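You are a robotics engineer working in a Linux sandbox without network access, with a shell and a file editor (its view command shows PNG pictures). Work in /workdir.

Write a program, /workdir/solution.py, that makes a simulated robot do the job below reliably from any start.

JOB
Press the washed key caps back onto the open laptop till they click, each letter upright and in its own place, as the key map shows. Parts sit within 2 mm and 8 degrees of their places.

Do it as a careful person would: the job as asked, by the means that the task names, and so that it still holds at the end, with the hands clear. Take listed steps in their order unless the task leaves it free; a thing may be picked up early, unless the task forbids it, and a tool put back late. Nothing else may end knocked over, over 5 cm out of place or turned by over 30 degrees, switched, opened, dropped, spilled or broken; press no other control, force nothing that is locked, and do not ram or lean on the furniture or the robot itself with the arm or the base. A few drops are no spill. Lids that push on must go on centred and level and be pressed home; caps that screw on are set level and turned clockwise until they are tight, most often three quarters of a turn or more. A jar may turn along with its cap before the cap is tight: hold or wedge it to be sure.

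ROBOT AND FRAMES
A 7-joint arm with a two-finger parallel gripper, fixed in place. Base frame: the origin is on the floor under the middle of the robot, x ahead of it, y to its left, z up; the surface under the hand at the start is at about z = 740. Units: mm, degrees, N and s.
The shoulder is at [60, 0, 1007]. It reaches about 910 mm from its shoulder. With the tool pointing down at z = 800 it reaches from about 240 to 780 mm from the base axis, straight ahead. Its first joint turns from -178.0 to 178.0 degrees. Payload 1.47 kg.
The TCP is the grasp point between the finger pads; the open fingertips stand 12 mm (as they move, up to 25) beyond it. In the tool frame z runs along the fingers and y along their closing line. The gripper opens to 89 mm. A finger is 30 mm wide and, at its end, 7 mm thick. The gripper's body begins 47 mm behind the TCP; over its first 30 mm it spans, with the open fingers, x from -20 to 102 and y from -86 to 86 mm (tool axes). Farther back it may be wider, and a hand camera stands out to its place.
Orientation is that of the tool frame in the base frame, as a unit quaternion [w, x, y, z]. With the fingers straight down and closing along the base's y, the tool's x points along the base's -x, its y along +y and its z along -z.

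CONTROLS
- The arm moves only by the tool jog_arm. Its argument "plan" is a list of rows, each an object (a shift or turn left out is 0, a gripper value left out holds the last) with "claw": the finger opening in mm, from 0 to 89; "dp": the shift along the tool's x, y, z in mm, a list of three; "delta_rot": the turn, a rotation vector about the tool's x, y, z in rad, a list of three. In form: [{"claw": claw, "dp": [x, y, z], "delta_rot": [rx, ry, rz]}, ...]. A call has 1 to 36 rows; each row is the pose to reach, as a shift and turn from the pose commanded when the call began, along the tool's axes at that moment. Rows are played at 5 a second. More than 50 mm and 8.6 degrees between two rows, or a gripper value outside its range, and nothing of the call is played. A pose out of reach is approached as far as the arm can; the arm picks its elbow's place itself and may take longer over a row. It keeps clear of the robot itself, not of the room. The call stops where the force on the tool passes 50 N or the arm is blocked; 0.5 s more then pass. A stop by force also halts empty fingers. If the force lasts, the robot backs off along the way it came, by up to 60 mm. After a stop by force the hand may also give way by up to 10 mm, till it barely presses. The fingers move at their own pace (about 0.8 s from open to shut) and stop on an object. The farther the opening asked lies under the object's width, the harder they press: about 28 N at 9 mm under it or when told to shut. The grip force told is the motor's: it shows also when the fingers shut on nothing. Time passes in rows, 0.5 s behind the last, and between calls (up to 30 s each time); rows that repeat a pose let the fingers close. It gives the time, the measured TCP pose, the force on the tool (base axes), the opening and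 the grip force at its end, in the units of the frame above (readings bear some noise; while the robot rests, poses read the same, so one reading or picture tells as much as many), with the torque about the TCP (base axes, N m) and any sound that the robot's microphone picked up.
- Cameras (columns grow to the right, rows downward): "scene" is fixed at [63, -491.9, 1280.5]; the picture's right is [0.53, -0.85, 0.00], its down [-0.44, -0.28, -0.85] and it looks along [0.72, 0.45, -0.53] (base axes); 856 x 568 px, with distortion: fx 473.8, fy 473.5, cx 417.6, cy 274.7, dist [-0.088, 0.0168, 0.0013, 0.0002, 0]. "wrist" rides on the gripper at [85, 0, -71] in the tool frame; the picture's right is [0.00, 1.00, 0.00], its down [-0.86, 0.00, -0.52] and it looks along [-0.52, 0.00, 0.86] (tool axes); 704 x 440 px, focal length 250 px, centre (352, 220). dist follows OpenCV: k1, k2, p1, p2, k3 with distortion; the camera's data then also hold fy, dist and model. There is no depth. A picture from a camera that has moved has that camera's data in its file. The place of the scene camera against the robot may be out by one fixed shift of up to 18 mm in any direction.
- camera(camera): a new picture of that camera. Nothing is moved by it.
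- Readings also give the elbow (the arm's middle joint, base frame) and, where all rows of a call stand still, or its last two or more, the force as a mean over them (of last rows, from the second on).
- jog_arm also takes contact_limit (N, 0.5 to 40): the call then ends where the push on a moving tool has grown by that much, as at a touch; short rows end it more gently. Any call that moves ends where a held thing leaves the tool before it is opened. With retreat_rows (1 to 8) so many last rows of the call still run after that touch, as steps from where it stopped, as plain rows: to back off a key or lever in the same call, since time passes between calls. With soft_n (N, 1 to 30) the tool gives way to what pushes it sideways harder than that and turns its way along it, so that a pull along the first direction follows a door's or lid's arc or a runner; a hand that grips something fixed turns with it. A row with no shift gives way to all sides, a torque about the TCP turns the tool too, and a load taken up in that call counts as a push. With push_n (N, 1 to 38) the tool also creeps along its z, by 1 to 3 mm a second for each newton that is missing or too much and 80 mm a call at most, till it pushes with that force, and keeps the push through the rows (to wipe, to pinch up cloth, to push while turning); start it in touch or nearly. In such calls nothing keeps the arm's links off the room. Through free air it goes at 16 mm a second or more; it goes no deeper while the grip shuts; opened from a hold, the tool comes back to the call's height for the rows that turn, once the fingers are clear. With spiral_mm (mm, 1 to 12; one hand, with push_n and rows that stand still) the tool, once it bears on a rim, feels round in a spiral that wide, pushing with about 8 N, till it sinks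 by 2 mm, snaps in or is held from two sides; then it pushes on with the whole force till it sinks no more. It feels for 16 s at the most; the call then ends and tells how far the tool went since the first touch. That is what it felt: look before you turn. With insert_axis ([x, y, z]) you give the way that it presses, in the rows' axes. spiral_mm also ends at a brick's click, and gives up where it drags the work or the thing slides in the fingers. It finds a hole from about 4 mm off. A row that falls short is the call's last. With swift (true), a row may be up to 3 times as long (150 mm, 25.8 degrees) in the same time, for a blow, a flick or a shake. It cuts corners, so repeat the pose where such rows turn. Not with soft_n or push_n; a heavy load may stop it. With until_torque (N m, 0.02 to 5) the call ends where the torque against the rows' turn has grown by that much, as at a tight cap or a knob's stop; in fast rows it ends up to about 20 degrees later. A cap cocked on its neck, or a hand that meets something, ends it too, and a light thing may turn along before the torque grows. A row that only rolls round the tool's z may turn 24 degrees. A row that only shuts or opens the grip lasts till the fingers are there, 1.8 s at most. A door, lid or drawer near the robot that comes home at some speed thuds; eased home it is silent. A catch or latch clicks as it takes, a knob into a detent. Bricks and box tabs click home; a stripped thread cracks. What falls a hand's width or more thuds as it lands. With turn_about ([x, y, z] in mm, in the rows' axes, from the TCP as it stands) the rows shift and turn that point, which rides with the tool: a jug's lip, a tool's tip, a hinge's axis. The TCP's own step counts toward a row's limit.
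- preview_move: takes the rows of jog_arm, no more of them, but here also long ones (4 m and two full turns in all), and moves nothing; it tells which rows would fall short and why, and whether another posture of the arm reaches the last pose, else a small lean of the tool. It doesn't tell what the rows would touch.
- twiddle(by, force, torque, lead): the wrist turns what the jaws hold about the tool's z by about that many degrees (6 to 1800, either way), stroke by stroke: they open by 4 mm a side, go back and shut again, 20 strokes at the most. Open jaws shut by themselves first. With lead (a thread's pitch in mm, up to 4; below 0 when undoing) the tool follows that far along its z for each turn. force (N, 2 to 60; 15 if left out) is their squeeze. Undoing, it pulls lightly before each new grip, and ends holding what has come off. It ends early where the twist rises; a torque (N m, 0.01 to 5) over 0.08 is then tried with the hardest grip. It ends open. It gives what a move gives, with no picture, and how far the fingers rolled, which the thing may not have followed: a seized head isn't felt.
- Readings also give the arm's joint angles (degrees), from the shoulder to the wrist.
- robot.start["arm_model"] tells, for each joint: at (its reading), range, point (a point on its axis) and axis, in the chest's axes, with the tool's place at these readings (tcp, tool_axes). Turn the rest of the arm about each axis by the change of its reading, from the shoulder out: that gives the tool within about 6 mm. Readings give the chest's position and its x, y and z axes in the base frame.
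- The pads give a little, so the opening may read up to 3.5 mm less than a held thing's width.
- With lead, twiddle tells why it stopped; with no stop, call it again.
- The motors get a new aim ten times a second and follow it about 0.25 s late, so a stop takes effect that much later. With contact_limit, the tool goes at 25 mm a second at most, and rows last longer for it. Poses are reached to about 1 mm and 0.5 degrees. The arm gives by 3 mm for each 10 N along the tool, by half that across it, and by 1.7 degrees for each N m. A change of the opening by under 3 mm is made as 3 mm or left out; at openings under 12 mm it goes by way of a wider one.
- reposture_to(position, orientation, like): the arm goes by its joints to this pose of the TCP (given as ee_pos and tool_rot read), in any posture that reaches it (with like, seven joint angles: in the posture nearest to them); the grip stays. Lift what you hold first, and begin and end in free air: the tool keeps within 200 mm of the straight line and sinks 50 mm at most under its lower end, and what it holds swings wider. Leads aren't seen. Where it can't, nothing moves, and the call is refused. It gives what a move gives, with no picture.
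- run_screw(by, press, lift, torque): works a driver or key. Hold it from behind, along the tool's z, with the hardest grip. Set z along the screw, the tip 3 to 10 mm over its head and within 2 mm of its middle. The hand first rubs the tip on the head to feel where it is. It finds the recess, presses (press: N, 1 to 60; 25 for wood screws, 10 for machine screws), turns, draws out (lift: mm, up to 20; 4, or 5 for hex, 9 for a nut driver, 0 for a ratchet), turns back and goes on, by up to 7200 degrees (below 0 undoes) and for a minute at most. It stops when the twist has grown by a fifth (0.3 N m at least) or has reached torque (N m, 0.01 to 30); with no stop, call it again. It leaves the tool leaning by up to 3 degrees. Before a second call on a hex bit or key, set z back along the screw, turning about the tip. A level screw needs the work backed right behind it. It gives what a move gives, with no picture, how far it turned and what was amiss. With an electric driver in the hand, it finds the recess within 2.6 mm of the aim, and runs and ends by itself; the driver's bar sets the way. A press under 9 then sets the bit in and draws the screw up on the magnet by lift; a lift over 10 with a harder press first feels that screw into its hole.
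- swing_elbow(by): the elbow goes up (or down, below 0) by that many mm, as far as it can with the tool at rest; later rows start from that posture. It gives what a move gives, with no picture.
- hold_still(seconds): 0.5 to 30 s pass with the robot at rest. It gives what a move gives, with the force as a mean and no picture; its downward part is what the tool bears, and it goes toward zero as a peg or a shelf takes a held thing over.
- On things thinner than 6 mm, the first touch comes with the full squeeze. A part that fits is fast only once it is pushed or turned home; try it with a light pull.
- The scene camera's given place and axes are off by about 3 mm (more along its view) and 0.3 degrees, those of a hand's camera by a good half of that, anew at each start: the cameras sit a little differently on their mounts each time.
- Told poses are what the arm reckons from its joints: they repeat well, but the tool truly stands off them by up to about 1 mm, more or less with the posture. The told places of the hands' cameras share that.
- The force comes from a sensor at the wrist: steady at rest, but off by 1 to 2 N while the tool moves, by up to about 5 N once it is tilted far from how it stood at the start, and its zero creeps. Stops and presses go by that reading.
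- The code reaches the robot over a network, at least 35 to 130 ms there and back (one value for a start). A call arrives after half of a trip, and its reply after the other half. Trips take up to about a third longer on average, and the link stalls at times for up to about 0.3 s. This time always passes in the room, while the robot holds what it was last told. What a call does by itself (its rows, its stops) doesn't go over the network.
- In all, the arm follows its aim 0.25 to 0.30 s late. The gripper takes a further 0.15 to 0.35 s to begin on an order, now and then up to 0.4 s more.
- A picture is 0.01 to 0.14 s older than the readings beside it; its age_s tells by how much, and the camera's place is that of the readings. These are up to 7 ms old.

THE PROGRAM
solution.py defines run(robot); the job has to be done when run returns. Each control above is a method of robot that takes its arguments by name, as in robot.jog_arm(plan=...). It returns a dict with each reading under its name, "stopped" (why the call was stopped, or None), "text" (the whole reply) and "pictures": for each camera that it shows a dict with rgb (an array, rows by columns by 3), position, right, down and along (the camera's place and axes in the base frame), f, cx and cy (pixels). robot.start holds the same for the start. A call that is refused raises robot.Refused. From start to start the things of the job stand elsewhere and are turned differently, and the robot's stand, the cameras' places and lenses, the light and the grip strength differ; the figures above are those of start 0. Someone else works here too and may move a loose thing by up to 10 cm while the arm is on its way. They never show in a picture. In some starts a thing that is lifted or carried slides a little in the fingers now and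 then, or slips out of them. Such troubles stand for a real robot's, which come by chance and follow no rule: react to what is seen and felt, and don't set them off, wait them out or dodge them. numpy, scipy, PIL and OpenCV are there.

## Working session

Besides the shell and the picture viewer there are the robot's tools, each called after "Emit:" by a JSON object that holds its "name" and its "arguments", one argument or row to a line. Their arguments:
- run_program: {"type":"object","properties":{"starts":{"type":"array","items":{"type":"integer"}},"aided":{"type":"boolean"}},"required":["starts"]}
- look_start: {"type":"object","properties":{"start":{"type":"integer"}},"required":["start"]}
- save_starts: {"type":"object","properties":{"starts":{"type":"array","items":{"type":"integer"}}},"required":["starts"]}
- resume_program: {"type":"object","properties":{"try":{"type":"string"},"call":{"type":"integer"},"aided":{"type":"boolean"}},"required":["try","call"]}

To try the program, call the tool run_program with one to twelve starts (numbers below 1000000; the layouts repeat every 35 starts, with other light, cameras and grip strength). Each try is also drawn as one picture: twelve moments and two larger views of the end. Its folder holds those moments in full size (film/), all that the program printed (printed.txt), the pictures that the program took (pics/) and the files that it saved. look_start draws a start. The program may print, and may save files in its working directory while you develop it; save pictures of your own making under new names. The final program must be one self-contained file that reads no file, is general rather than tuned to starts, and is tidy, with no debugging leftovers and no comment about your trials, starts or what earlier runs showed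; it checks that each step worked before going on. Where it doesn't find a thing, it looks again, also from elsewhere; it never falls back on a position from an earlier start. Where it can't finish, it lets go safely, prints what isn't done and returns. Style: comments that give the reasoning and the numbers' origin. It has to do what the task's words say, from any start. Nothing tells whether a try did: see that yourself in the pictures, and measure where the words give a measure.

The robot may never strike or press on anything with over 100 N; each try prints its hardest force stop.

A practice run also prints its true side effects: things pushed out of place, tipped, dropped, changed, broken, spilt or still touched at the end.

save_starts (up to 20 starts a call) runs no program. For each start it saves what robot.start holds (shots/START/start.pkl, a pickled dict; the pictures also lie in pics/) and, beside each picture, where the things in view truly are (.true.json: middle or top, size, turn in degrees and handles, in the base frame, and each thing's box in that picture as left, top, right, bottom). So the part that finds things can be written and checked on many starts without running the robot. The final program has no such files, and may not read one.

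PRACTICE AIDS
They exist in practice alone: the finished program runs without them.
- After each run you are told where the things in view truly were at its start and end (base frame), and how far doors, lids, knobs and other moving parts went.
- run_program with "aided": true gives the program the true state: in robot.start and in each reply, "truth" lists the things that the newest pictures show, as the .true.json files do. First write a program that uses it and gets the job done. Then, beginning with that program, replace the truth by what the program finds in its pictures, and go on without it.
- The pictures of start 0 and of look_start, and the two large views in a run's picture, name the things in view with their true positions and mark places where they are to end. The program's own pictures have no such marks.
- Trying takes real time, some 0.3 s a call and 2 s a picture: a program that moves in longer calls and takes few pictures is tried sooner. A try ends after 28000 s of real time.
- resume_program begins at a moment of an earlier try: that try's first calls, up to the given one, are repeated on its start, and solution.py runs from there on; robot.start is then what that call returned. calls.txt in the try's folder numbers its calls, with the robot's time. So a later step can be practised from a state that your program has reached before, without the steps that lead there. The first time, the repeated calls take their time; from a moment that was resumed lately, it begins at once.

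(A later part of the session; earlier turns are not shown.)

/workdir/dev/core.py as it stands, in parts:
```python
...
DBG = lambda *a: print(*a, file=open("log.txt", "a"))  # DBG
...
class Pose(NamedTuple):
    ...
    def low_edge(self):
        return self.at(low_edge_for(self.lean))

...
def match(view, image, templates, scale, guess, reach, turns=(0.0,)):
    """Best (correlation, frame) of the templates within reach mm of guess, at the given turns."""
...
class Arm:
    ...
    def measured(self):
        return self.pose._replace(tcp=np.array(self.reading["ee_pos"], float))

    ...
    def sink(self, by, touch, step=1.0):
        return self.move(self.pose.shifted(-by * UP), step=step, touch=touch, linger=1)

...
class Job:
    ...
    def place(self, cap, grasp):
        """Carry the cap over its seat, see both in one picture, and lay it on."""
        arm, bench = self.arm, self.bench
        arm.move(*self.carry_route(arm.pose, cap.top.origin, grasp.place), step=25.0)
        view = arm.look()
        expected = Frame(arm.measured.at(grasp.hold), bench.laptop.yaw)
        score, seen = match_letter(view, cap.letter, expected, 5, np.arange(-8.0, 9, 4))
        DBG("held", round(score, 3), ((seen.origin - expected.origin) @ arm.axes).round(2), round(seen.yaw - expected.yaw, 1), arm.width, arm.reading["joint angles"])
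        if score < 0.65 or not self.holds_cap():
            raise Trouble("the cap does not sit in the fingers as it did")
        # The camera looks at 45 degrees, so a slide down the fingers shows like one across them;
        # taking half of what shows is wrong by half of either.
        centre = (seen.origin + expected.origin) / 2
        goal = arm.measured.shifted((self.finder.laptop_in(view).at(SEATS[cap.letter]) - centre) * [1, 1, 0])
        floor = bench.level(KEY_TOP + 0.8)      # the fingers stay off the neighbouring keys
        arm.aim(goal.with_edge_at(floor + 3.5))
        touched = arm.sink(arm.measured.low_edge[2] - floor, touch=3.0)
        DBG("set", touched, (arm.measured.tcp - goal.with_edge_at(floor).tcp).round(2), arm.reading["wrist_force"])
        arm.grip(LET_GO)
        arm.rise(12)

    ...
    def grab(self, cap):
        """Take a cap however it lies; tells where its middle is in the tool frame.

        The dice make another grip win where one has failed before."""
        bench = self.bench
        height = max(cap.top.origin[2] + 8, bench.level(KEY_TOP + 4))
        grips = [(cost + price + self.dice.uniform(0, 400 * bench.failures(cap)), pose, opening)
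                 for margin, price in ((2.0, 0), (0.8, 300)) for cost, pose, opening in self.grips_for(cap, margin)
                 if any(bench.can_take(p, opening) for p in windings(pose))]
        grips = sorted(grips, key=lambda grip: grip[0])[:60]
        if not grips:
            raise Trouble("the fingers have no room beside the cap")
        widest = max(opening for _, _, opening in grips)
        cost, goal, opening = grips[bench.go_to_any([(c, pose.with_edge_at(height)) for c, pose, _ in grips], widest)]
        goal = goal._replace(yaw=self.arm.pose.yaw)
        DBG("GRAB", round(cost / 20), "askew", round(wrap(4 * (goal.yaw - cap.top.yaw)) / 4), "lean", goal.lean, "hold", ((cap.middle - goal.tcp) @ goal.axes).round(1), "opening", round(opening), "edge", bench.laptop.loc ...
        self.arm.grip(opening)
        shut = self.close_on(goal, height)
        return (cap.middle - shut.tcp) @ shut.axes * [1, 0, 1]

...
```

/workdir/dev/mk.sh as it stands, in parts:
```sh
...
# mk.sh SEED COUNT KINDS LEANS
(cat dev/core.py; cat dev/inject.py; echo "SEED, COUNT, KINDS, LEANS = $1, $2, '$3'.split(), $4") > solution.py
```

Emit:
{"name": "run_program", "arguments": {
  "starts": [41,51,42,61,53,54,55,56,57,58],
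  "aided": true
}}

```text
start 41: the program ran to its end; ended at 634 s after 484 calls; force stops 0; side effects: none; picture: runs/025_start41/film.png
truly, at the start (base frame, mm): key cap middle [647.0, 74.0, 757.0], turned -98.0 degrees; key cap middle [602.0, 42.0, 757.0], turned -98.0 degrees; key cap middle [642.0, 37.0, 757.0], turned -98.0 degrees; key cap middle [716.0, -12.0, 757.0], turned -8.0 degrees; key cap middle [721.0, 26.0, 757.0], turned -98.0 degrees; key cap middle [766.0, 58.0, 757.0], turned -98.0 degrees; key cap middle [726.0, 64.0, 757.0], turned -98.0 degrees; key cap middle [637.0, -1.0, 757.0], turned -98.0 degrees; key cap middle [681.0, 31.0, 757.0], turned -8.0 degrees; key cap middle [687.0, 69.0, 757.0], turned -98.0 degrees; key cap middle [597.0, 5.0, 757.0], turned -98.0 degrees; key cap middle [761.0, 21.0, 757.0], turned 172.0 degrees; key cap middle [607.0, 80.0, 757.0], turned -8.0 degrees; key cap middle [676.0, -6.0, 757.0], turned 172.0 degrees; key cap middle [756.0, -17.0, 757.0], turned -98.0 degrees; white drying board middle [681.0, 31.0, 749.0], turned -98.0 degrees
truly, at the end (base frame, mm): key cap middle [782.0, -125.0, 760.0], turned -89.0 degrees; key cap middle [782.0, -144.0, 760.0], turned -88.0 degrees; key cap middle [782.0, -163.0, 760.0], turned -92.0 degrees; key cap middle [782.0, -182.0, 760.0], turned -90.0 degrees; key cap middle [782.0, -201.0, 760.0], turned -90.0 degrees; key cap middle [763.0, -130.0, 760.0], turned -92.0 degrees; key cap middle [763.0, -149.0, 760.0], turned -89.0 degrees; key cap middle [763.0, -168.0, 760.0], turned -90.0 degrees; key cap middle [763.0, -187.0, 760.0], turned -89.0 degrees; key cap middle [763.0, -206.0, 760.0], turned -90.0 degrees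; key cap middle [744.0, -140.0, 760.0], turned -89.0 degrees; key cap middle [744.0, -159.0, 760.0], turned -90.0 degrees; key cap middle [744.0, -178.0, 760.0], turned -90.0 degrees; key cap middle [744.0, -197.0, 760.0], turned -90.0 degrees; key cap middle [744.0, -216.0, 760.0], turned -90.0 degrees; open laptop middle [801.0, -225.0, 814.0], turned -90.0 degrees
All caps have clicked into their places.

start 51: the program ran to its end; ended at 587 s after 471 calls; force stops 0; side effects: none; picture: runs/025_start51/film.png
truly, at the start (base frame, mm): key cap middle [641.0, 134.0, 757.0], turned -82.0 degrees; key cap middle [607.0, 91.0, 757.0], turned -82.0 degrees; key cap middle [646.0, 96.0, 757.0], turned -82.0 degrees; key cap middle [731.0, 70.0, 757.0], turned 8.0 degrees; key cap middle [726.0, 107.0, 757.0], turned -82.0 degrees; key cap middle [760.0, 150.0, 757.0], turned -82.0 degrees; key cap middle [721.0, 145.0, 757.0], turned -82.0 degrees; key cap middle [652.0, 59.0, 757.0], turned -82.0 degrees; key cap middle [686.0, 102.0, 757.0], turned 8.0 degrees; key cap middle [681.0, 139.0, 757.0], turned -82.0 degrees; key cap middle [612.0, 53.0, 757.0], turned -82.0 degrees; key cap middle [765.0, 113.0, 757.0], turned -172.0 degrees; key cap middle [602.0, 129.0, 757.0], turned 8.0 degrees; key cap middle [691.0, 64.0, 757.0], turned -172.0 degrees; key cap middle [770.0, 75.0, 757.0], turned -82.0 degrees; open laptop middle [751.0, -175.0, 814.0], turned -90.0 degrees
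truly, at the end (base frame, mm): key cap middle [732.0, -75.0, 760.0], turned -91.0 degrees; key cap middle [732.0, -94.0, 760.0], turned -90.0 degrees; key cap middle [732.0, -113.0, 760.0], turned -90.0 degrees; key cap middle [732.0, -132.0, 760.0], turned -90.0 degrees; key cap middle [732.0, -151.0, 760.0], turned -90.0 degrees; key cap middle [713.0, -80.0, 760.0], turned -89.0 degrees; key cap middle [713.0, -99.0, 760.0], turned -92.0 degrees; key cap middle [713.0, -118.0, 760.0], turned -89.0 degrees; key cap middle [713.0, -137.0, 760.0], turned -90.0 degrees; key cap middle [713.0, -156.0, 760.0], turned -88.0 degrees; key cap middle [694.0, -90.0, 760.0], turned -89.0 degrees; key cap middle [694.0, -109.0, 760.0], turned -91.0 degrees; key cap middle [694.0, -128.0, 760.0], turned -89.0 degrees; key cap middle [694.0, -147.0, 760.0], turned -92.0 degrees; key cap middle [694.0, -166.0, 760.0], turned -90.0 degrees; open laptop middle [751.0, -175.0, 814.0], turned -90.0 degrees
All caps have clicked into their places.

start 42: the program ran to its end; ended at 610 s after 486 calls; force stops 0; side effects: none; picture: runs/025_start42/film.png
truly, at the start (base frame, mm): key cap middle [679.0, 35.0, 757.0], turned -92.0 degrees; key cap middle [638.0, -2.0, 757.0], turned -92.0 degrees; key cap middle [678.0, -3.0, 757.0], turned -92.0 degrees; key cap middle [756.0, -44.0, 757.0], turned -2.0 degrees; key cap middle [758.0, -6.0, 757.0], turned -92.0 degrees; key cap middle [799.0, 30.0, 757.0], turned -92.0 degrees; key cap middle [759.0, 32.0, 757.0], turned -92.0 degrees; key cap middle [676.0, -41.0, 757.0], turned -92.0 degrees; key cap middle [718.0, -5.0, 757.0], turned -2.0 degrees; key cap middle [719.0, 33.0, 757.0], turned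 -92.0 degrees; key cap middle [636.0, -40.0, 757.0], turned -92.0 degrees; key cap middle [797.0, -8.0, 757.0], turned 178.0 degrees; key cap middle [639.0, 36.0, 757.0], turned -2.0 degrees; key cap middle [716.0, -43.0, 757.0], turned 178.0 degrees; key cap middle [796.0, -45.0, 757.0], turned -92.0 degrees; white drying board middle [718.0, -5.0, 749.0], turned -92.0 degrees
truly, at the end (base frame, mm): key cap middle [632.0, -175.0, 760.0], turned -91.0 degrees; key cap middle [632.0, -194.0, 760.0], turned -88.0 degrees; key cap middle [632.0, -213.0, 760.0], turned -89.0 degrees; key cap middle [632.0, -232.0, 760.0], turned -88.0 degrees; key cap middle [632.0, -251.0, 760.0], turned -91.0 degrees; key cap middle [613.0, -180.0, 760.0], turned -92.0 degrees; key cap middle [613.0, -199.0, 760.0], turned -91.0 degrees; key cap middle [613.0, -218.0, 760.0], turned -92.0 degrees; key cap middle [613.0, -237.0, 760.0], turned -90.0 degrees; key cap middle [613.0, -256.0, 760.0], turned -89.0 degrees; key cap middle [594.0, -190.0, 760.0], turned -89.0 degrees; key cap middle [594.0, -209.0, 760.0], turned -91.0 degrees; key cap middle [594.0, -228.0, 760.0], turned -91.0 degrees; key cap middle [594.0, -247.0, 760.0], turned -90.0 degrees; key cap middle [594.0, -266.0, 760.0], turned -89.0 degrees; open laptop middle [651.0, -275.0, 814.0], turned -90.0 degrees
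All caps have clicked into their places.

start 61: the program ran to its end; ended at 585 s after 480 calls; force stops 0; side effects: none; picture: runs/025_start61/film.png
truly, at the start (base frame, mm): key cap middle [587.0, 176.0, 757.0], turned -78.0 degrees; key cap middle [555.0, 131.0, 757.0], turned -78.0 degrees; key cap middle [594.0, 139.0, 757.0], turned -78.0 degrees; key cap middle [680.0, 117.0, 757.0], turned 12.0 degrees; key cap middle [673.0, 155.0, 757.0], turned -78.0 degrees; key cap middle [704.0, 200.0, 757.0], turned -78.0 degrees; key cap middle [665.0, 192.0, 757.0], turned -78.0 degrees; key cap middle [602.0, 101.0, 757.0], turned -78.0 degrees; key cap middle [634.0, 147.0, 757.0], turned 12.0 degrees; key cap middle [626.0, 184.0, 757.0], turned -78.0 degrees; key cap middle [563.0, 93.0, 757.0], turned -78.0 degrees; key cap middle [712.0, 163.0, 757.0], turned -168.0 degrees; key cap middle [548.0, 168.0, 757.0], turned 12.0 degrees; key cap middle [641.0, 109.0, 757.0], turned -168.0 degrees; key cap middle [720.0, 125.0, 757.0], turned -78.0 degrees; white drying board middle [634.0, 147.0, 749.0], turned -78.0 degrees
truly, at the end (base frame, mm): key cap middle [732.0, -25.0, 760.0], turned -91.0 degrees; key cap middle [732.0, -44.0, 760.0], turned -90.0 degrees; key cap middle [732.0, -63.0, 760.0], turned -89.0 degrees; key cap middle [732.0, -82.0, 760.0], turned -90.0 degrees; key cap middle [732.0, -101.0, 760.0], turned -90.0 degrees; key cap middle [713.0, -30.0, 760.0], turned -89.0 degrees; key cap middle [713.0, -49.0, 760.0], turned -90.0 degrees; key cap middle [713.0, -68.0, 760.0], turned -90.0 degrees; key cap middle [713.0, -87.0, 760.0], turned -90.0 degrees; key cap middle [713.0, -106.0, 760.0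], turned -89.0 degrees; key cap middle [694.0, -40.0, 760.0], turned -90.0 degrees; key cap middle [694.0, -59.0, 760.0], turned -89.0 degrees; key cap middle [694.0, -78.0, 760.0], turned -91.0 degrees; key cap middle [694.0, -97.0, 760.0], turned -91.0 degrees; key cap middle [694.0, -116.0, 760.0], turned -90.0 degrees; open laptop middle [751.0, -125.0, 814.0], turned -90.0 degrees
All caps have clicked into their places.

start 53: the program ran to its end; ended at 644 s after 516 calls; force stops 0; side effects: none; picture: runs/025_start53/film.png
truly, at the start (base frame, mm): key cap middle [618.0, 32.0, 757.0], turned -83.0 degrees; key cap middle [583.0, -11.0, 757.0], turned -83.0 degrees; key cap middle [622.0, -6.0, 757.0], turned -83.0 degrees; key cap middle [706.0, -34.0, 757.0], turned 7.0 degrees; key cap middle [702.0, 3.0, 757.0], turned -83.0 degrees; key cap middle [737.0, 46.0, 757.0], turned -83.0 degrees; key cap middle [697.0, 41.0, 757.0], turned -83.0 degrees; key cap middle [627.0, -44.0, 757.0], turned -83.0 degrees; key cap middle [662.0, -1.0, 757.0], turned 7.0 degrees; key cap middle [658.0, 36.0, 757.0], turned -83.0 degrees; key cap middle [587.0, -49.0, 757.0], turned -83.0 degrees; key cap middle [741.0, 8.0, 757.0], turned -173.0 degrees; key cap middle [578.0, 27.0, 757.0], turned 7.0 degrees; key cap middle [667.0, -39.0, 757.0], turned -173.0 degrees; key cap middle [746.0, -30.0, 757.0], turned -83.0 degrees; open laptop middle [651.0, -275.0, 814.0], turned -90.0 degrees
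truly, at the end (base frame, mm): key cap middle [632.0, -175.0, 760.0], turned -90.0 degrees; key cap middle [632.0, -194.0, 760.0], turned -91.0 degrees; key cap middle [632.0, -213.0, 760.0], turned -90.0 degrees; key cap middle [632.0, -232.0, 760.0], turned -90.0 degrees; key cap middle [632.0, -251.0, 760.0], turned -90.0 degrees; key cap middle [613.0, -180.0, 760.0], turned -91.0 degrees; key cap middle [613.0, -199.0, 760.0], turned -90.0 degrees; key cap middle [613.0, -218.0, 760.0], turned -88.0 degrees; key cap middle [613.0, -237.0, 760.0], turned -89.0 degrees; key cap middle [613.0, -256.0, 760.0], turned -90.0 degrees; key cap middle [594.0, -190.0, 760.0], turned -90.0 degrees; key cap middle [594.0, -209.0, 760.0], turned -90.0 degrees; key cap middle [594.0, -228.0, 760.0], turned -92.0 degrees; key cap middle [594.0, -247.0, 760.0], turned -89.0 degrees; key cap middle [594.0, -266.0, 760.0], turned -91.0 degrees; open laptop middle [651.0, -275.0, 814.0], turned -90.0 degrees
Cap S: stopped in row 4: the held thing left the tool.
All caps have clicked into their places.

start 54: the program ran to its end; ended at 589 s after 475 calls; force stops 0; side effects: none; picture: runs/025_start54/film.png
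truly, at the start (base frame, mm): key cap middle [615.0, 104.0, 757.0], turned -86.0 degrees; key cap middle [577.0, 64.0, 757.0], turned -86.0 degrees; key cap middle [617.0, 66.0, 757.0], turned -86.0 degrees; key cap middle [699.0, 34.0, 757.0], turned 4.0 degrees; key cap middle [697.0, 72.0, 757.0], turned -86.0 degrees; key cap middle [734.0, 112.0, 757.0], turned -86.0 degrees; key cap middle [694.0, 110.0, 757.0], turned -86.0 degrees; key cap middle [619.0, 29.0, 757.0], turned -86.0 degrees; key cap middle [657.0, 69.0, 757.0], turned 4.0 degrees; key cap middle [654.0, 107.0, 757.0], turned -86.0 degrees; key cap middle [580.0, 26.0, 757.0], turned -86.0 degrees; key cap middle [737.0, 74.0, 757.0], turned -176.0 degrees; key cap middle [575.0, 102.0, 757.0], turned 4.0 degrees; key cap middle [659.0, 31.0, 757.0], turned -176.0 degrees; key cap middle [739.0, 36.0, 757.0], turned -86.0 degrees; white drying board middle [657.0, 69.0, 749.0], turned -86.0 degrees
truly, at the end (base frame, mm): key cap middle [632.0, -75.0, 760.0], turned -91.0 degrees; key cap middle [632.0, -94.0, 760.0], turned -89.0 degrees; key cap middle [632.0, -113.0, 760.0], turned -90.0 degrees; key cap middle [632.0, -132.0, 760.0], turned -90.0 degrees; key cap middle [632.0, -151.0, 760.0], turned -90.0 degrees; key cap middle [613.0, -80.0, 760.0], turned -89.0 degrees; key cap middle [613.0, -99.0, 760.0], turned -91.0 degrees; key cap middle [613.0, -118.0, 760.0], turned -90.0 degrees; key cap middle [613.0, -137.0, 760.0], turned -90.0 degrees; key cap middle [613.0, -156.0, 760.0], turned -90.0 degrees; key cap middle [594.0, -90.0, 760.0], turned -90.0 degrees; key cap middle [594.0, -109.0, 760.0], turned -90.0 degrees; key cap middle [594.0, -128.0, 760.0], turned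 -89.0 degrees; key cap middle [594.0, -147.0, 760.0], turned -90.0 degrees; key cap middle [594.0, -166.0, 760.0], turned -90.0 degrees; open laptop middle [651.0, -175.0, 814.0], turned -90.0 degrees
All caps have clicked into their places.

start 55: the program ran to its end; ended at 615 s after 478 calls; force stops 0; side effects: none; picture: runs/025_start55/film.png
truly, at the start (base frame, mm): key cap middle [564.0, 47.0, 757.0], turned -83.0 degrees; key cap middle [529.0, 5.0, 757.0], turned -83.0 degrees; key cap middle [569.0, 10.0, 757.0], turned -83.0 degrees; key cap middle [653.0, -18.0, 757.0], turned 7.0 degrees; key cap middle [648.0, 20.0, 757.0], turned -83.0 degrees; key cap middle [683.0, 63.0, 757.0], turned -83.0 degrees; key cap middle [643.0, 57.0, 757.0], turned -83.0 degrees; key cap middle [574.0, -28.0, 757.0], turned -83.0 degrees; key cap middle [609.0, 15.0, 757.0], turned 7.0 degrees; key cap middle [604.0, 52.0, 757.0], turned -83.0 degrees; key cap middle [534.0, -33.0, 757.0], turned -83.0 degrees; key cap middle [688.0, 25.0, 757.0], turned -173.0 degrees; key cap middle [524.0, 42.0, 757.0], turned 7.0 degrees; key cap middle [613.0, -23.0, 757.0], turned -173.0 degrees; key cap middle [693.0, -13.0, 757.0], turned -83.0 degrees
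truly, at the end (base frame, mm): key cap middle [632.0, -175.0, 760.0], turned -91.0 degrees; key cap middle [632.0, -194.0, 760.0], turned -87.0 degrees; key cap middle [632.0, -213.0, 760.0], turned -90.0 degrees; key cap middle [632.0, -232.0, 760.0], turned -91.0 degrees; key cap middle [632.0, -251.0, 760.0], turned -91.0 degrees; key cap middle [613.0, -180.0, 760.0], turned -90.0 degrees; key cap middle [613.0, -199.0, 760.0], turned -89.0 degrees; key cap middle [613.0, -218.0, 760.0], turned -92.0 degrees; key cap middle [613.0, -237.0, 760.0], turned -88.0 degrees; key cap middle [613.0, -256.0, 760.0], turned -91.0 degrees; key cap middle [594.0, -190.0, 760.0], turned -90.0 degrees; key cap middle [594.0, -209.0, 760.0], turned -90.0 degrees; key cap middle [594.0, -228.0, 760.0], turned -90.0 degrees; key cap middle [594.0, -247.0, 760.0], turned -92.0 degrees; key cap middle [594.0, -266.0, 760.0], turned -88.0 degrees; open laptop middle [651.0, -275.0, 814.0], turned -90.0 degrees
All caps have clicked into their places.

start 56: the program ran to its end; ended at 597 s after 481 calls; force stops 0; side effects: none; picture: runs/025_start56/film.png
truly, at the start (base frame, mm): key cap middle [430.0, 453.0, 757.0], turned -55.0 degrees; key cap middle [419.0, 399.0, 757.0], turned -55.0 degrees; key cap middle [452.0, 422.0, 757.0], turned -55.0 degrees; key cap middle [539.0, 437.0, 757.0], turned 35.0 degrees; key cap middle [517.0, 468.0, 757.0], turned -55.0 degrees; key cap middle [528.0, 523.0, 757.0], turned -55.0 degrees; key cap middle [495.0, 499.0, 757.0], turned -55.0 degrees; key cap middle [474.0, 391.0, 757.0], turned -55.0 degrees; key cap middle [485.0, 445.0, 757.0], turned 35.0 degrees; key cap middle [463.0, 476.0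, 757.0], turned -55.0 degrees; key cap middle [441.0, 368.0, 757.0], turned -55.0 degrees; key cap middle [550.0, 492.0, 757.0], turned -145.0 degrees; key cap middle [397.0, 430.0, 757.0], turned 35.0 degrees; key cap middle [506.0, 414.0, 757.0], turned -145.0 degrees; key cap middle [572.0, 461.0, 757.0], turned -55.0 degrees; kit tray middle [244.0, 541.0, 757.0], turned -45.0 degrees
truly, at the end (base frame, mm): key cap middle [571.0, 253.0, 760.0], turned -45.0 degrees; key cap middle [584.0, 239.0, 760.0], turned -45.0 degrees; key cap middle [598.0, 226.0, 760.0], turned -47.0 degrees; key cap middle [611.0, 212.0, 760.0], turned -45.0 degrees; key cap middle [625.0, 199.0, 760.0], turned -44.0 degrees; key cap middle [561.0, 236.0, 760.0], turned -44.0 degrees; key cap middle [574.0, 222.0, 760.0], turned -47.0 degrees; key cap middle [588.0, 209.0, 760.0], turned -45.0 degrees; key cap middle [601.0, 195.0, 760.0], turned -45.0 degrees; key cap middle [614.0, 182.0, 760.0], turned -45.0 degrees; key cap middle [554.0, 216.0, 760.0], turned -46.0 degrees; key cap middle [567.0, 202.0, 760.0], turned -47.0 degrees; key cap middle [581.0, 189.0, 760.0], turned -44.0 degrees; key cap middle [594.0, 175.0, 760.0], turned -45.0 degrees; key cap middle [608.0, 162.0, 760.0], turned -43.0 degrees; open laptop middle [655.0, 195.0, 814.0], turned -45.0 degrees
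All caps have clicked into their places.

start 57: the program ran to its end; ended at 666 s after 570 calls; force stops 0; side effects: none; picture: runs/025_start57/film.png
truly, at the start (base frame, mm): key cap middle [606.0, 80.0, 757.0], turned -104.0 degrees; key cap middle [559.0, 52.0, 757.0], turned -104.0 degrees; key cap middle [597.0, 43.0, 757.0], turned -104.0 degrees; key cap middle [666.0, -13.0, 757.0], turned -14.0 degrees; key cap middle [675.0, 24.0, 757.0], turned -104.0 degrees; key cap middle [723.0, 51.0, 757.0], turned -104.0 degrees; key cap middle [684.0, 61.0, 757.0], turned -104.0 degrees; key cap middle [588.0, 6.0, 757.0], turned -104.0 degrees; key cap middle [636.0, 33.0, 757.0], turned -14.0 degrees; key cap middle [645.0, 70.0, 757.0], turned -104.0 degrees; key cap middle [549.0, 15.0, 757.0], turned -104.0 degrees; key cap middle [714.0, 14.0, 757.0], turned 166.0 degrees; key cap middle [568.0, 89.0, 757.0], turned -14.0 degrees; key cap middle [627.0, -4.0, 757.0], turned 166.0 degrees; key cap middle [705.0, -23.0, 757.0], turned -104.0 degrees; white drying board middle [636.0, 33.0, 749.0], turned -104.0 degrees
truly, at the end (base frame, mm): key cap middle [732.0, -125.0, 760.0], turned -89.0 degrees; key cap middle [732.0, -144.0, 760.0], turned -88.0 degrees; key cap middle [732.0, -163.0, 760.0], turned -92.0 degrees; key cap middle [732.0, -182.0, 760.0], turned -90.0 degrees; key cap middle [732.0, -201.0, 760.0], turned -88.0 degrees; key cap middle [713.0, -130.0, 760.0], turned -89.0 degrees; key cap middle [713.0, -149.0, 760.0], turned -92.0 degrees; key cap middle [713.0, -168.0, 760.0], turned -89.0 degrees; key cap middle [713.0, -187.0, 760.0], turned -90.0 degrees; key cap middle [713.0, -206.0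, 760.0], turned -91.0 degrees; key cap middle [694.0, -140.0, 760.0], turned -90.0 degrees; key cap middle [694.0, -159.0, 760.0], turned -90.0 degrees; key cap middle [694.0, -178.0, 760.0], turned -92.0 degrees; key cap middle [694.0, -197.0, 760.0], turned -90.0 degrees; key cap middle [694.0, -216.0, 760.0], turned -90.0 degrees; open laptop middle [751.0, -225.0, 814.0], turned -90.0 degrees
Cap G: stopped in row 3: the held thing left the tool.
All caps have clicked into their places.

start 58: the program ran to its end; ended at 575 s after 478 calls; force stops 0; side effects: none; picture: runs/025_start58/film.png
truly, at the start (base frame, mm): key cap middle [643.0, 12.0, 757.0], turned -71.0 degrees; key cap middle [618.0, -37.0, 757.0], turned -71.0 degrees; key cap middle [656.0, -24.0, 757.0], turned -71.0 degrees; key cap middle [744.0, -33.0, 757.0], turned 19.0 degrees; key cap middle [731.0, 3.0, 757.0], turned -71.0 degrees; key cap middle [756.0, 52.0, 757.0], turned -71.0 degrees; key cap middle [719.0, 39.0, 757.0], turned -71.0 degrees; key cap middle [669.0, -59.0, 757.0], turned -71.0 degrees; key cap middle [694.0, -10.0, 757.0], turned 19.0 degrees; key cap middle [681.0, 26.0, 757.0], turned -71.0 degrees; key cap middle [631.0, -73.0, 757.0], turned -71.0 degrees; key cap middle [769.0, 16.0, 757.0], turned -161.0 degrees; key cap middle [606.0, -1.0, 757.0], turned 19.0 degrees; key cap middle [706.0, -46.0, 757.0], turned -161.0 degrees; key cap middle [782.0, -20.0, 757.0], turned -71.0 degrees; white drying board middle [694.0, -10.0, 749.0], turned -71.0 degrees
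truly, at the end (base frame, mm): key cap middle [732.0, -175.0, 760.0], turned -92.0 degrees; key cap middle [732.0, -194.0, 760.0], turned -93.0 degrees; key cap middle [732.0, -213.0, 760.0], turned -90.0 degrees; key cap middle [732.0, -232.0, 760.0], turned -91.0 degrees; key cap middle [732.0, -251.0, 760.0], turned -92.0 degrees; key cap middle [713.0, -180.0, 760.0], turned -90.0 degrees; key cap middle [713.0, -199.0, 760.0], turned -90.0 degrees; key cap middle [713.0, -218.0, 760.0], turned -90.0 degrees; key cap middle [713.0, -237.0, 760.0], turned -90.0 degrees; key cap middle [713.0, -256.0, 760.0], turned -92.0 degrees; key cap middle [694.0, -190.0, 760.0], turned -90.0 degrees; key cap middle [694.0, -209.0, 760.0], turned -93.0 degrees; key cap middle [694.0, -228.0, 760.0], turned -90.0 degrees; key cap middle [694.0, -247.0, 760.0], turned -90.0 degrees; key cap middle [694.0, -266.0, 760.0], turned -91.0 degrees; open laptop middle [751.0, -275.0, 814.0], turned -90.0 degrees
All caps have clicked into their places.
```

```bash
cd /workdir; python3 - <<'E'
s=open('dev/core.py').read()
def rep(a,b):
    global s
    assert s.count(a)==1,(s.count(a),a)
    s=s.replace(a,b)
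rep("cost, goal, opening = grips[","_, goal, opening = grips[")
rep('DBG("GRAB", round(cost / 20)','DBG("GRAB", round(_ / 20)')
rep('''        touched = arm.sink(arm.measured.low_edge[2] - floor, touch=3.0)
        DBG("set", touched, ''','''        arm.sink(arm.measured.low_edge[2] - floor, touch=3.0)
        DBG("set", bool(arm.reading["stopped"]), ''')
# long legends on two lines
import re
def split(m):
    line=m.group(0)
    if len(line)<=116: return line
    head,strokes=re.match(r'(    ".": \([^"]*)"(.*)"\),',line).groups()
    cut=strokes.rfind(' ',0,110-len(head))
    if ' / ' in strokes[:cut+3]: cut=strokes.rfind(' / ',0,cut+3)+2
    return f'{head}"{strokes[:cut+1]}"\n{" "*len(head)}"{strokes[cut+1:]}"),'
s=re.sub(r'^    "[A-Z]": \(.*$',split,s,flags=re.M)
open('dev/core.py','w').write(s)
E
cat > dev/strip.py <<'E'
lines=[l for l in open('/workdir/dev/core.py') if not (l.lstrip().startswith('DBG(') or l.rstrip().endswith('# DBG'))]
s=''.join(lines); assert 'DBG' not in s
open('/workdir/solution.py','w').write(s)
E
python3 dev/strip.py; python3 -c "import solution" && awk 'length>118{print FILENAME":"FNR": "length}' solution.py; python3 -m pyflakes solution.py 2>&1 | head; sed -n '/^GLYPHS/,/^}/p' solution.py; cat dev/inject.py; cat dev/mk.sh
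```

```text
solution.py:1234: 121
solution.py:1320: 119
solution.py:1364: 119
solution.py:1437: 120
python3.13: No module named pyflakes
GLYPHS = {
    "Q": (1.6, -2.3, 6.2, "0,2.6 -0.1,4.3 -1.1,5.2 -3,5.8 -4.6,4.5 -5.1,2.8 -4.6,1.1 -3.7,0.4 -2,-0.2 -0.2,1.2 "
                          "0.2,3.1 / -2.1,-1 -1.2,-1.9 -0.4,-1.6"),
    "W": (1.4, -1.1, 5.3, "-5.3,5.2 -3.6,-2 -1.8,5.8 0.1,-1.9 1.6,5.1"),
    "E": (1.9, -2.2, 6.4, "0.7,5.6 -4.4,5.7 -4.4,-1.5 0.8,-1.4 / -4.5,2.1 0.2,2.2"),
    "R": (1.9, -2.2, 6.1, "-4.5,-2.2 -4.6,5.4 -0.7,5.3 0.7,4.4 0.8,2.9 -0.7,1.5 -4.7,1.8 / -1.2,1.5 1.1,-2.1"),
    "T": (2, -2.2, 6.3, "-5.4,5.7 0.2,5.8 / -2.6,5.8 -2.6,-2.1"),
    "A": (1.8, -2, 6.3, "-5.4,-1.8 -2.3,6.8 0.8,-1.8 / -4.3,0.9 -0.4,0.8"),
    "S": (1.8, -2.2, 6.2, "0,4.6 -1.6,5.7 -3.5,5.7 -4.9,4.2 -4.5,2.8 0,1.4 0.3,-0.2 -1.2,-1.7 -3.7,-1.4 -5.1,-0.3"),
    "D": (1.9, -1.9, 6.2, "-4.4,-1.3 -4.4,5.7 -1.4,5.6 0.5,4.3 1.1,2.2 0.4,0 -1.5,-1.3 -4.5,-1.3"),
    "F": (1.9, -2.5, 6.1, "0,5.4 -4.7,5.5 -4.6,-2.5 / -4.8,1.4 -0.2,1.5"),
    "G": (1.7, -1.9, 5.9, "0.4,4.1 -1.5,5.4 -3.8,4.7 -4.9,3.4 -4.9,0.7 -3.9,-0.7 -1.6,-1.5 0.7,-0.4 0.8,1.5 "
                          "-1.2,1.6"),
    "Z": (1.7, -1.9, 6.6, "-4.6,5.8 0.3,5.8 -5.1,-1.1 0.5,-1.1"),
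    "X": (1.9, -2.4, 6.3, "-5.2,5.8 0.4,-1.9 / 0.2,5.9 -5.5,-2"),
    "C": (2, -2.6, 7.2, "0.7,3.9 -0.7,4.9 -2.8,5 -4.3,4.1 -5,2.4 -4.8,-0.1 -3.6,-1.4 -1.3,-2.1 0.8,-0.5"),
    "V": (1.9, -2, 6.5, "-5.4,6.2 -2.4,-2.3 0.6,6.6"),
    "B": (1.9, -1.8, 6.6, "-4.7,-1.1 -4.8,5.9 -1.4,5.9 0.2,5 0.4,4.2 -0.7,2.6 0.8,1.1 0.6,-0.1 -1.1,-1.1 "
                          "-4.8,-0.9 / -4.8,2.6 -2.2,2.5"),
}


# ---- dev only: drop caps on purpose to exercise the recovery
MOST_STEPS = 55
_place = Job.place
def _truth(job):
    shot = job.arm.robot.camera(camera="wrist")
    return shot.get("truth") or []
def place(self, cap, grasp):
    arm, bench = self.arm, self.bench
    if not hasattr(self, "rng"):
        self.rng = np.random.default_rng(int(abs(arm.robot.start["pictures"]["wrist"]["rgb"].sum())) + SEED)
        self.victims = set(self.rng.choice(LETTERS, COUNT, replace=False))
    rng = self.rng
    if cap.letter not in self.victims:
        return _place(self, cap, grasp)
    self.victims.discard(cap.letter)
    kind = rng.choice(KINDS)
    route = self.carry_route(arm.pose, cap.top.origin, grasp.place)
    others = [k for k in bench.missing if k != cap.letter and np.linalg.norm(SEATS[k] - SEATS[cap.letter]) < 25]
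    if kind == "wrong" and others:
        other = rng.choice(others); keep = SEATS[cap.letter].copy()
        shift = bench.seat(other).origin - bench.seat(cap.letter).origin
        SEATS[cap.letter] = SEATS[other]
        try:
            _place(self, cap, grasp._replace(place=grasp.place.shifted(shift)))
        finally:
            SEATS[cap.letter] = keep
    elif kind in ("route", "late"):
        poses = arm.steps(route, 25.0, 8.0)
        k = int(rng.integers(1, len(poses) - 1)) if kind == "route" else int(rng.integers(max(1, len(poses) - 8), len(poses)))
        k = max(0, k - 3)
        poses = (poses + poses[-1:] * 4)[:k + 6]
        if len(poses) > 30:
            arm.move(*poses[:20]); poses = poses[20:]; k -= 20
        plan = [row | ({"claw": 24.0} if i >= k else {}) for i, row in enumerate(arm.rows(poses))]
        arm.note(arm.robot.jog_arm(plan=plan)); arm.adopt_reading()
    else:
        if kind == "board":
            spot = bench.board.at([rng.uniform(-90, 90), rng.uniform(-55, 55), 0])
        elif kind == "gap":
            spot = bench.laptop.at([rng.uniform(-80, 20), rng.uniform(35, 85), 0])
        else:
            seat = SEATS[cap.letter]
            spot = bench.laptop.at([seat[0] + rng.uniform(-3, 3), rng.uniform(seat[1] - 3, 40), 0])
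        spot[2] = bench.level(rng.uniform(14, 30))
        lean = arm.pose.lean + rng.choice(LEANS)
        try:
            bench.go_to_any([(rng.uniform(0, 300) + 20 * abs(l - lean), pose_for(grasp.hold, spot, arm.pose.yaw + by, l).with_edge_at(spot[2])) for by in range(0, 360, 20) for l in (lean, (lean + arm.pose.lean) / 2, arm.pose.lean)], PINCH)
        except NoWay:
            pass
        arm.grip(30.0)
    DBG("INJECT", cap.letter, kind, bench.laptop.local(arm.pose.low_edge).round(), round(arm.pose.lean))
    lead = arm.pose
    arm.rise(60, step=20.0); arm.grip(89.0)
    for t in _truth(self):
        if "cap" in t["name"]:
            c = np.array(t["centre"]); l = bench.laptop.local(c)
            if t["tilt"] > 1 or not (bench.is_on_peg(c + 3 * UP) or (abs(l[2] + 1.3) < 0.6 and any(level_distance(c, bench.seat(k).origin) < 2 for k in bench.done))):
                DBG("   LANDED", l.round(), "board", bench.board.local(c).round(), "tilt", t["tilt"], "yaw", t["yaw"])
    arm.move(lead.shifted(15 * UP))
    raise Trouble("injected drop")
Job.place = place
#!/bin/bash
# mk.sh SEED COUNT KINDS LEANS
(cat dev/core.py; cat dev/inject.py; echo "SEED, COUNT, KINDS, LEANS = $1, $2, '$3'.split(), $4") > solution.py
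```

```bash
cd /workdir; dev/mk.sh 11 4 "route late route late wrong" "[0]"
```

```text
(no output)
```

Emit:
{"name": "run_program", "arguments": {
  "starts": [59,60,62,63,64,65],
  "aided": true
}}

```text
start 59: the program ran to its end; ended at 4432 s after 3107 calls; force stops 0; side effects: none; picture: runs/026_start59/film.png
truly, at the start (base frame, mm): key cap middle [706.0, -11.0, 757.0], turned -104.0 degrees; key cap middle [658.0, -38.0, 757.0], turned -104.0 degrees; key cap middle [697.0, -48.0, 757.0], turned -104.0 degrees; key cap middle [766.0, -104.0, 757.0], turned -14.0 degrees; key cap middle [774.0, -67.0, 757.0], turned -104.0 degrees; key cap middle [822.0, -39.0, 757.0], turned -104.0 degrees; key cap middle [783.0, -30.0, 757.0], turned -104.0 degrees; key cap middle [688.0, -85.0, 757.0], turned -104.0 degrees; key cap middle [736.0, -57.0, 757.0], turned -14.0 degrees; key cap middle [744.0, -20.0, 757.0], turned -104.0 degrees; key cap middle [649.0, -75.0, 757.0], turned -104.0 degrees; key cap middle [813.0, -76.0, 757.0], turned 166.0 degrees; key cap middle [667.0, -2.0, 757.0], turned -14.0 degrees; key cap middle [727.0, -94.0, 757.0], turned 166.0 degrees; key cap middle [804.0, -113.0, 757.0], turned -104.0 degrees
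truly, at the end (base frame, mm): key cap middle [682.0, -225.0, 760.0], turned -90.0 degrees; key cap middle [682.0, -244.0, 760.0], turned -90.0 degrees; key cap middle [682.0, -263.0, 760.0], turned -92.0 degrees; key cap middle [682.0, -282.0, 760.0], turned -88.0 degrees; key cap middle [682.0, -301.0, 760.0], turned -90.0 degrees; key cap middle [663.0, -230.0, 760.0], turned -89.0 degrees; key cap middle [663.0, -249.0, 760.0], turned -90.0 degrees; key cap middle [663.0, -268.0, 760.0], turned -91.0 degrees; key cap middle [663.0, -287.0, 760.0], turned -90.0 degrees; key cap middle [663.0, -306.0, 760.0], turned -88.0 degrees; key cap middle [644.0, -240.0, 760.0], turned -90.0 degrees; key cap middle [644.0, -259.0, 760.0], turned -89.0 degrees; key cap middle [644.0, -278.0, 760.0], turned -89.0 degrees; key cap middle [644.0, -297.0, 760.0], turned -90.0 degrees; key cap middle [644.0, -316.0, 760.0], turned -92.0 degrees; open laptop middle [701.0, -325.0, 814.0], turned -90.0 degrees
Cap A: injected drop.
Cap without a legend: the fingers did not get the cap.
Cap without a legend: the fingers did not get the cap.
Cap without a legend: the fingers did not get the cap.
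Cap without a legend: the fingers did not get the cap.
Cap without a legend: no free peg is in reach to turn the cap over on.
Cap without a legend: no cap is there after all.
Cap without a legend: the fingers did not get the cap.
Cap S: injected drop.
Cap without a legend: the fingers did not get the cap.
Cap without a legend: no cap is there after all.
Cap without a legend: the fingers did not get the cap.
Cap S: the fingers did not get the cap.
Cap X: injected drop.
Cap X: no posture reaches the place.
Cap without a legend: the fingers did not get the cap.
Cap without a legend: no cap is there after all.
Cap without a legend: the fingers did not get the cap.
Cap F: injected drop.
Cap without a legend: the fingers did not get the cap.
Cap without a legend: the fingers did not get the cap.
Cap without a legend: the fingers did not get the cap.
All caps have clicked into their places.

start 60: the program ran to its end; ended at 1342 s after 1016 calls; force stops 0; side effects: none; picture: runs/026_start60/film.png
truly, at the start (base frame, mm): key cap middle [556.0, 166.0, 757.0], turned -91.0 degrees; key cap middle [515.0, 129.0, 757.0], turned -91.0 degrees; key cap middle [555.0, 128.0, 757.0], turned -91.0 degrees; key cap middle [635.0, 89.0, 757.0], turned -1.0 degrees; key cap middle [635.0, 127.0, 757.0], turned -91.0 degrees; key cap middle [676.0, 164.0, 757.0], turned -91.0 degrees; key cap middle [636.0, 165.0, 757.0], turned -91.0 degrees; key cap middle [555.0, 90.0, 757.0], turned -91.0 degrees; key cap middle [595.0, 127.0, 757.0], turned -1.0 degrees; key cap middle [596.0, 165.0, 757.0], turned -91.0 degrees; key cap middle [515.0, 91.0, 757.0], turned -91.0 degrees; key cap middle [675.0, 126.0, 757.0], turned 179.0 degrees; key cap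 middle [516.0, 167.0, 757.0], turned -1.0 degrees; key cap middle [595.0, 89.0, 757.0], turned 179.0 degrees; key cap middle [675.0, 88.0, 757.0], turned -91.0 degrees; white drying board middle [595.0, 127.0, 749.0], turned -91.0 degrees
truly, at the end (base frame, mm): key cap middle [632.0, -75.0, 760.0], turned -91.0 degrees; key cap middle [632.0, -94.0, 760.0], turned -90.0 degrees; key cap middle [632.0, -113.0, 760.0], turned -90.0 degrees; key cap middle [632.0, -132.0, 760.0], turned -90.0 degrees; key cap middle [613.0, -156.0, 761.0], turned -92.0 degrees; key cap middle [613.0, -80.0, 760.0], turned -90.0 degrees; key cap middle [613.0, -99.0, 760.0], turned -90.0 degrees; key cap middle [613.0, -118.0, 760.0], turned -89.0 degrees; key cap middle [613.0, -137.0, 760.0], turned -91.0 degrees; key cap middle [597.0, 165.0, 757.0], turned -91.0 degrees; key cap middle [594.0, -90.0, 760.0], turned -88.0 degrees; key cap middle [594.0, -109.0, 760.0], turned -89.0 degrees; key cap middle [594.0, -128.0, 760.0], turned -89.0 degrees; key cap middle [594.0, -147.0, 760.0], turned -91.0 degrees; key cap middle [675.0, 88.0, 757.0], turned -91.0 degrees; white drying board middle [596.0, 128.0, 749.0], turned -91.0 degrees
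Cap C: injected drop.
Cap V: injected drop.
Cap T: injected drop.
Cap T: the fingers did not get the cap.
Cap T: the fingers have no room beside the cap.
Cap T: the fingers did not get the cap.
Cap T: the fingers did not get the cap.
Cap T: the fingers have no room beside the cap.
Cap T: the fingers did not get the cap.
Cap T: the fingers did not get the cap.
Not done: T, G, B not fitted.

start 62: the program ran to its end; ended at 1468 s after 1142 calls; force stops 1, the hardest at 50 N; side effects: none; picture: runs/026_start62/film.png
truly, at the start (base frame, mm): key cap middle [510.0, 184.0, 757.0], turned -89.0 degrees; key cap middle [470.0, 146.0, 757.0], turned -89.0 degrees; key cap middle [510.0, 146.0, 757.0], turned -89.0 degrees; key cap middle [591.0, 109.0, 757.0], turned 1.0 degrees; key cap middle [590.0, 147.0, 757.0], turned -89.0 degrees; key cap middle [630.0, 185.0, 757.0], turned -89.0 degrees; key cap middle [590.0, 185.0, 757.0], turned -89.0 degrees; key cap middle [511.0, 108.0, 757.0], turned -89.0 degrees; key cap middle [550.0, 146.0, 757.0], turned 1.0 degrees; key cap middle [550.0, 184.0, 757.0], turned -89.0 degrees; key cap middle [471.0, 108.0, 757.0], turned -89.0 degrees; key cap middle [630.0, 147.0, 757.0], turned -179.0 degrees; key cap middle [470.0, 184.0, 757.0], turned 1.0 degrees; key cap middle [551.0, 108.0, 757.0], turned -179.0 degrees; key cap middle [631.0, 109.0, 757.0], turned -89.0 degrees; open laptop middle [651.0, -125.0, 814.0], turned -90.0 degrees
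truly, at the end (base frame, mm): key cap middle [632.0, -25.0, 760.0], turned -92.0 degrees; key cap middle [632.0, -44.0, 760.0], turned -90.0 degrees; key cap middle [632.0, -63.0, 760.0], turned -90.0 degrees; key cap middle [632.0, -82.0, 760.0], turned -90.0 degrees; key cap middle [632.0, -101.0, 760.0], turned -91.0 degrees; key cap middle [613.0, -30.0, 760.0], turned -91.0 degrees; key cap middle [613.0, -49.0, 760.0], turned -91.0 degrees; key cap middle [613.0, -68.0, 760.0], turned -89.0 degrees; key cap middle [549.0, 146.0, 757.0], turned 1.0 degrees; key cap middle [613.0, -87.0, 761.0], turned -90.0 degrees; key cap middle [594.0, -40.0, 760.0], turned -90.0 degrees; key cap middle [594.0, -59.0, 760.0], turned -87.0 degrees; key cap middle [594.0, -78.0, 760.0], turned -91.0 degrees; key cap middle [594.0, -97.0, 760.0], turned -91.0 degrees; key cap middle [594.0, -116.0, 760.0], turned -90.0 degrees; white drying board middle [550.0, 147.0, 749.0], turned -89.0 degrees
Cap E: injected drop.
Cap E: stopped in row 3: the force on the tool passed its limit at 50 N (the readings are from after the stop).
Cap D: injected drop.
Cap F: injected drop.
Cap G: injected drop.
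Cap G: the fingers did not get the cap.
Cap G: the fingers did not get the cap.
Cap G: the fingers did not get the cap.
Cap G: the fingers have no room beside the cap.
Cap G: the fingers have no room beside the cap.
Cap G: the fingers have no room beside the cap.
Cap G: the fingers did not get the cap.
Not done: F, G not fitted.

start 63: the program ran to its end; ended at 2132 s after 1517 calls; force stops 0; side effects: none; picture: runs/026_start63/film.png
truly, at the start (base frame, mm): key cap middle [585.0, 106.0, 757.0], turned -117.0 degrees; key cap middle [533.0, 90.0, 757.0], turned -117.0 degrees; key cap middle [568.0, 72.0, 757.0], turned -117.0 degrees; key cap middle [622.0, 2.0, 757.0], turned -27.0 degrees; key cap middle [640.0, 36.0, 757.0], turned -117.0 degrees; key cap middle [692.0, 51.0, 757.0], turned -117.0 degrees; key cap middle [657.0, 70.0, 757.0], turned -117.0 degrees; key cap middle [551.0, 38.0, 757.0], turned -117.0 degrees; key cap middle [604.0, 54.0, 757.0], turned -27.0 degrees; key cap middle [621.0, 88.0, 757.0], turned -117.0 degrees; key cap middle [515.0, 56.0, 757.0], turned -117.0 degrees; key cap middle [675.0, 18.0, 757.0], turned 153.0 degrees; key cap middle [550.0, 124.0, 757.0], turned -27.0 degrees; key cap middle [587.0, 20.0, 757.0], turned 153.0 degrees; key cap middle [658.0, -16.0, 757.0], turned -117.0 degrees; white drying board middle [604.0, 54.0, 749.0], turned -117.0 degrees
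truly, at the end (base frame, mm): key cap middle [682.0, -125.0, 760.0], turned -90.0 degrees; key cap middle [532.0, 90.0, 757.0], turned -118.0 degrees; key cap middle [569.0, 72.0, 757.0], turned -120.0 degrees; key cap middle [682.0, -182.0, 760.0], turned -90.0 degrees; key cap middle [682.0, -201.0, 760.0], turned -90.0 degrees; key cap middle [663.0, -149.0, 760.0], turned -91.0 degrees; key cap middle [657.0, 70.0, 757.0], turned -116.0 degrees; key cap middle [551.0, 38.0, 757.0], turned -117.0 degrees; key cap middle [663.0, -187.0, 760.0], turned -90.0 degrees; key cap middle [663.0, -206.0, 760.0], turned -90.0 degrees; key cap middle [516.0, 56.0, 757.0], turned -117.0 degrees; key cap middle [573.0, -124.0, 757.0], turned -180.0 degrees; key cap middle [644.0, -178.0, 760.0], turned -90.0 degrees; key cap middle [644.0, -197.0, 760.0], turned -90.0 degrees; key cap middle [644.0, -216.0, 760.0], turned -90.0 degrees; white drying board middle [604.0, 54.0, 749.0], turned -117.0 degrees
Cap A: injected drop.
Cap A: the fingers did not get the cap.
Cap A: the fingers did not get the cap.
Cap A: the fingers did not get the cap.
Cap C: injected drop.
Cap without a legend: no cap is there after all.
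Cap R: stopped in row 5: the held thing left the tool.
Cap without a legend: the fingers did not get the cap.
Cap G: injected drop.
Cap without a legend: the fingers did not get the cap.
Cap A: the fingers did not get the cap.
Cap A: stopped in row 1: the held thing left the tool.
Cap A: the fingers did not get the cap.
Cap A: the fingers did not get the cap.
Not done: A, Z, W, S, X, E, D not fitted.

start 64: the program ran to its end; ended at 2683 s after 1853 calls; force stops 0; side effects: none; picture: runs/026_start64/film.png
truly, at the start (base frame, mm): key cap middle [525.0, 47.0, 757.0], turned -77.0 degrees; key cap middle [495.0, 1.0, 757.0], turned -77.0 degrees; key cap middle [533.0, 10.0, 757.0], turned -77.0 degrees; key cap middle [620.0, -9.0, 757.0], turned 13.0 degrees; key cap middle [611.0, 28.0, 757.0], turned -77.0 degrees; key cap middle [642.0, 74.0, 757.0], turned -77.0 degrees; key cap middle [603.0, 65.0, 757.0], turned -77.0 degrees; key cap middle [542.0, -27.0, 757.0], turned -77.0 degrees; key cap middle [572.0, 19.0, 757.0], turned 13.0 degrees; key cap middle [564.0, 56.0, 757.0], turned -77.0 degrees; key cap middle [503.0, -36.0, 757.0], turned -77.0 degrees; key cap middle [650.0, 37.0, 757.0], turned -167.0 degrees; key cap middle [486.0, 38.0, 757.0], turned 13.0 degrees; key cap middle [581.0, -18.0, 757.0], turned -167.0 degrees; key cap middle [659.0, 0.0, 757.0], turned -77.0 degrees; white drying board middle [572.0, 19.0, 749.0], turned -77.0 degrees
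truly, at the end (base frame, mm): key cap middle [582.0, -175.0, 760.0], turned -89.0 degrees; key cap middle [582.0, -194.0, 760.0], turned -90.0 degrees; key cap middle [582.0, -213.0, 760.0], turned -88.0 degrees; key cap middle [582.0, -232.0, 760.0], turned -92.0 degrees; key cap middle [582.0, -251.0, 760.0], turned -91.0 degrees; key cap middle [563.0, -180.0, 760.0], turned -90.0 degrees; key cap middle [563.0, -199.0, 760.0], turned -91.0 degrees; key cap middle [563.0, -218.0, 760.0], turned -89.0 degrees; key cap middle [563.0, -237.0, 760.0], turned -92.0 degrees; key cap middle [563.0, -256.0, 760.0], turned -90.0 degrees; key cap middle [544.0, -189.0, 760.0], turned -90.0 degrees; key cap middle [544.0, -208.0, 760.0], turned -92.0 degrees; key cap middle [544.0, -227.0, 760.0], turned -91.0 degrees; key cap middle [544.0, -246.0, 760.0], turned -91.0 degrees; key cap middle [544.0, -265.0, 760.0], turned -89.0 degrees; open laptop middle [601.0, -275.0, 814.0], turned -90.0 degrees
Cap Q: injected drop.
Cap Q: the fingers did not get the cap.
Cap Q: the fingers did not get the cap.
Cap Q: stopped in row 2: the held thing left the tool.
Cap R: injected drop.
Cap T: injected drop.
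Cap without a legend: stopped in row 3: the held thing left the tool.
Cap G: injected drop.
Cap B: stopped in row 10: the held thing left the tool.
Cap without a legend: the fingers did not get the cap.
Cap Q: the fingers have no room beside the cap.
Cap S: stopped in row 5: the held thing left the tool.
Cap without a legend: the fingers did not get the cap.
All caps have clicked into their places.

start 65: the program ran to its end; ended at 1333 s after 958 calls; force stops 0; side effects: none; picture: runs/026_start65/film.png
truly, at the start (base frame, mm): key cap middle [664.0, 161.0, 757.0], turned -83.0 degrees; key cap middle [629.0, 118.0, 757.0], turned -83.0 degrees; key cap middle [669.0, 123.0, 757.0], turned -83.0 degrees; key cap middle [753.0, 95.0, 757.0], turned 7.0 degrees; key cap middle [748.0, 133.0, 757.0], turned -83.0 degrees; key cap middle [783.0, 176.0, 757.0], turned -83.0 degrees; key cap middle [743.0, 171.0, 757.0], turned -83.0 degrees; key cap middle [673.0, 85.0, 757.0], turned -83.0 degrees; key cap middle [708.0, 128.0, 757.0], turned 7.0 degrees; key cap middle [703.0, 166.0, 757.0], turned -83.0 degrees; key cap middle [634.0, 80.0, 757.0], turned -83.0 degrees; key cap middle [788.0, 138.0, 757.0], turned -173.0 degrees; key cap middle [624.0, 155.0, 757.0], turned 7.0 degrees; key cap middle [713.0, 90.0, 757.0], turned -173.0 degrees; key cap middle [792.0, 100.0, 757.0], turned -83.0 degrees
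truly, at the end (base frame, mm): key cap middle [732.0, -75.0, 760.0], turned -91.0 degrees; key cap middle [732.0, -94.0, 760.0], turned -92.0 degrees; key cap middle [732.0, -113.0, 760.0], turned -90.0 degrees; key cap middle [713.0, -80.0, 760.0], turned -93.0 degrees; key cap middle [713.0, -99.0, 760.0], turned -91.0 degrees; key cap middle [713.0, -118.0, 760.0], turned -89.0 degrees; key cap middle [694.0, -90.0, 760.0], turned -90.0 degrees; key cap middle [694.0, -109.0, 760.0], turned -90.0 degrees; key cap middle [713.0, -137.0, 760.0], turned -90.0 degrees; key cap middle [694.0, -166.0, 760.0], turned -92.0 degrees; open laptop middle [751.0, -175.0, 814.0], turned -90.0 degrees; white drying board middle [708.0, 128.0, 749.0], turned -83.0 degrees; key map middle [1065.0, -25.0, 873.0], turned -89.0 degrees
Cap X: injected drop.
Cap C: injected drop.
Cap C: the fingers did not get the cap.
Cap C: the fingers did not get the cap.
Cap C: the fingers did not get the cap.
Cap B: injected drop.
Cap C: stopped in row 3: the held thing left the tool.
Cap C: the fingers have no room beside the cap.
Cap C: the fingers have no room beside the cap.
Cap C: the fingers have no room beside the cap.
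Not done: C, R, F, V, T, G not fitted.
```

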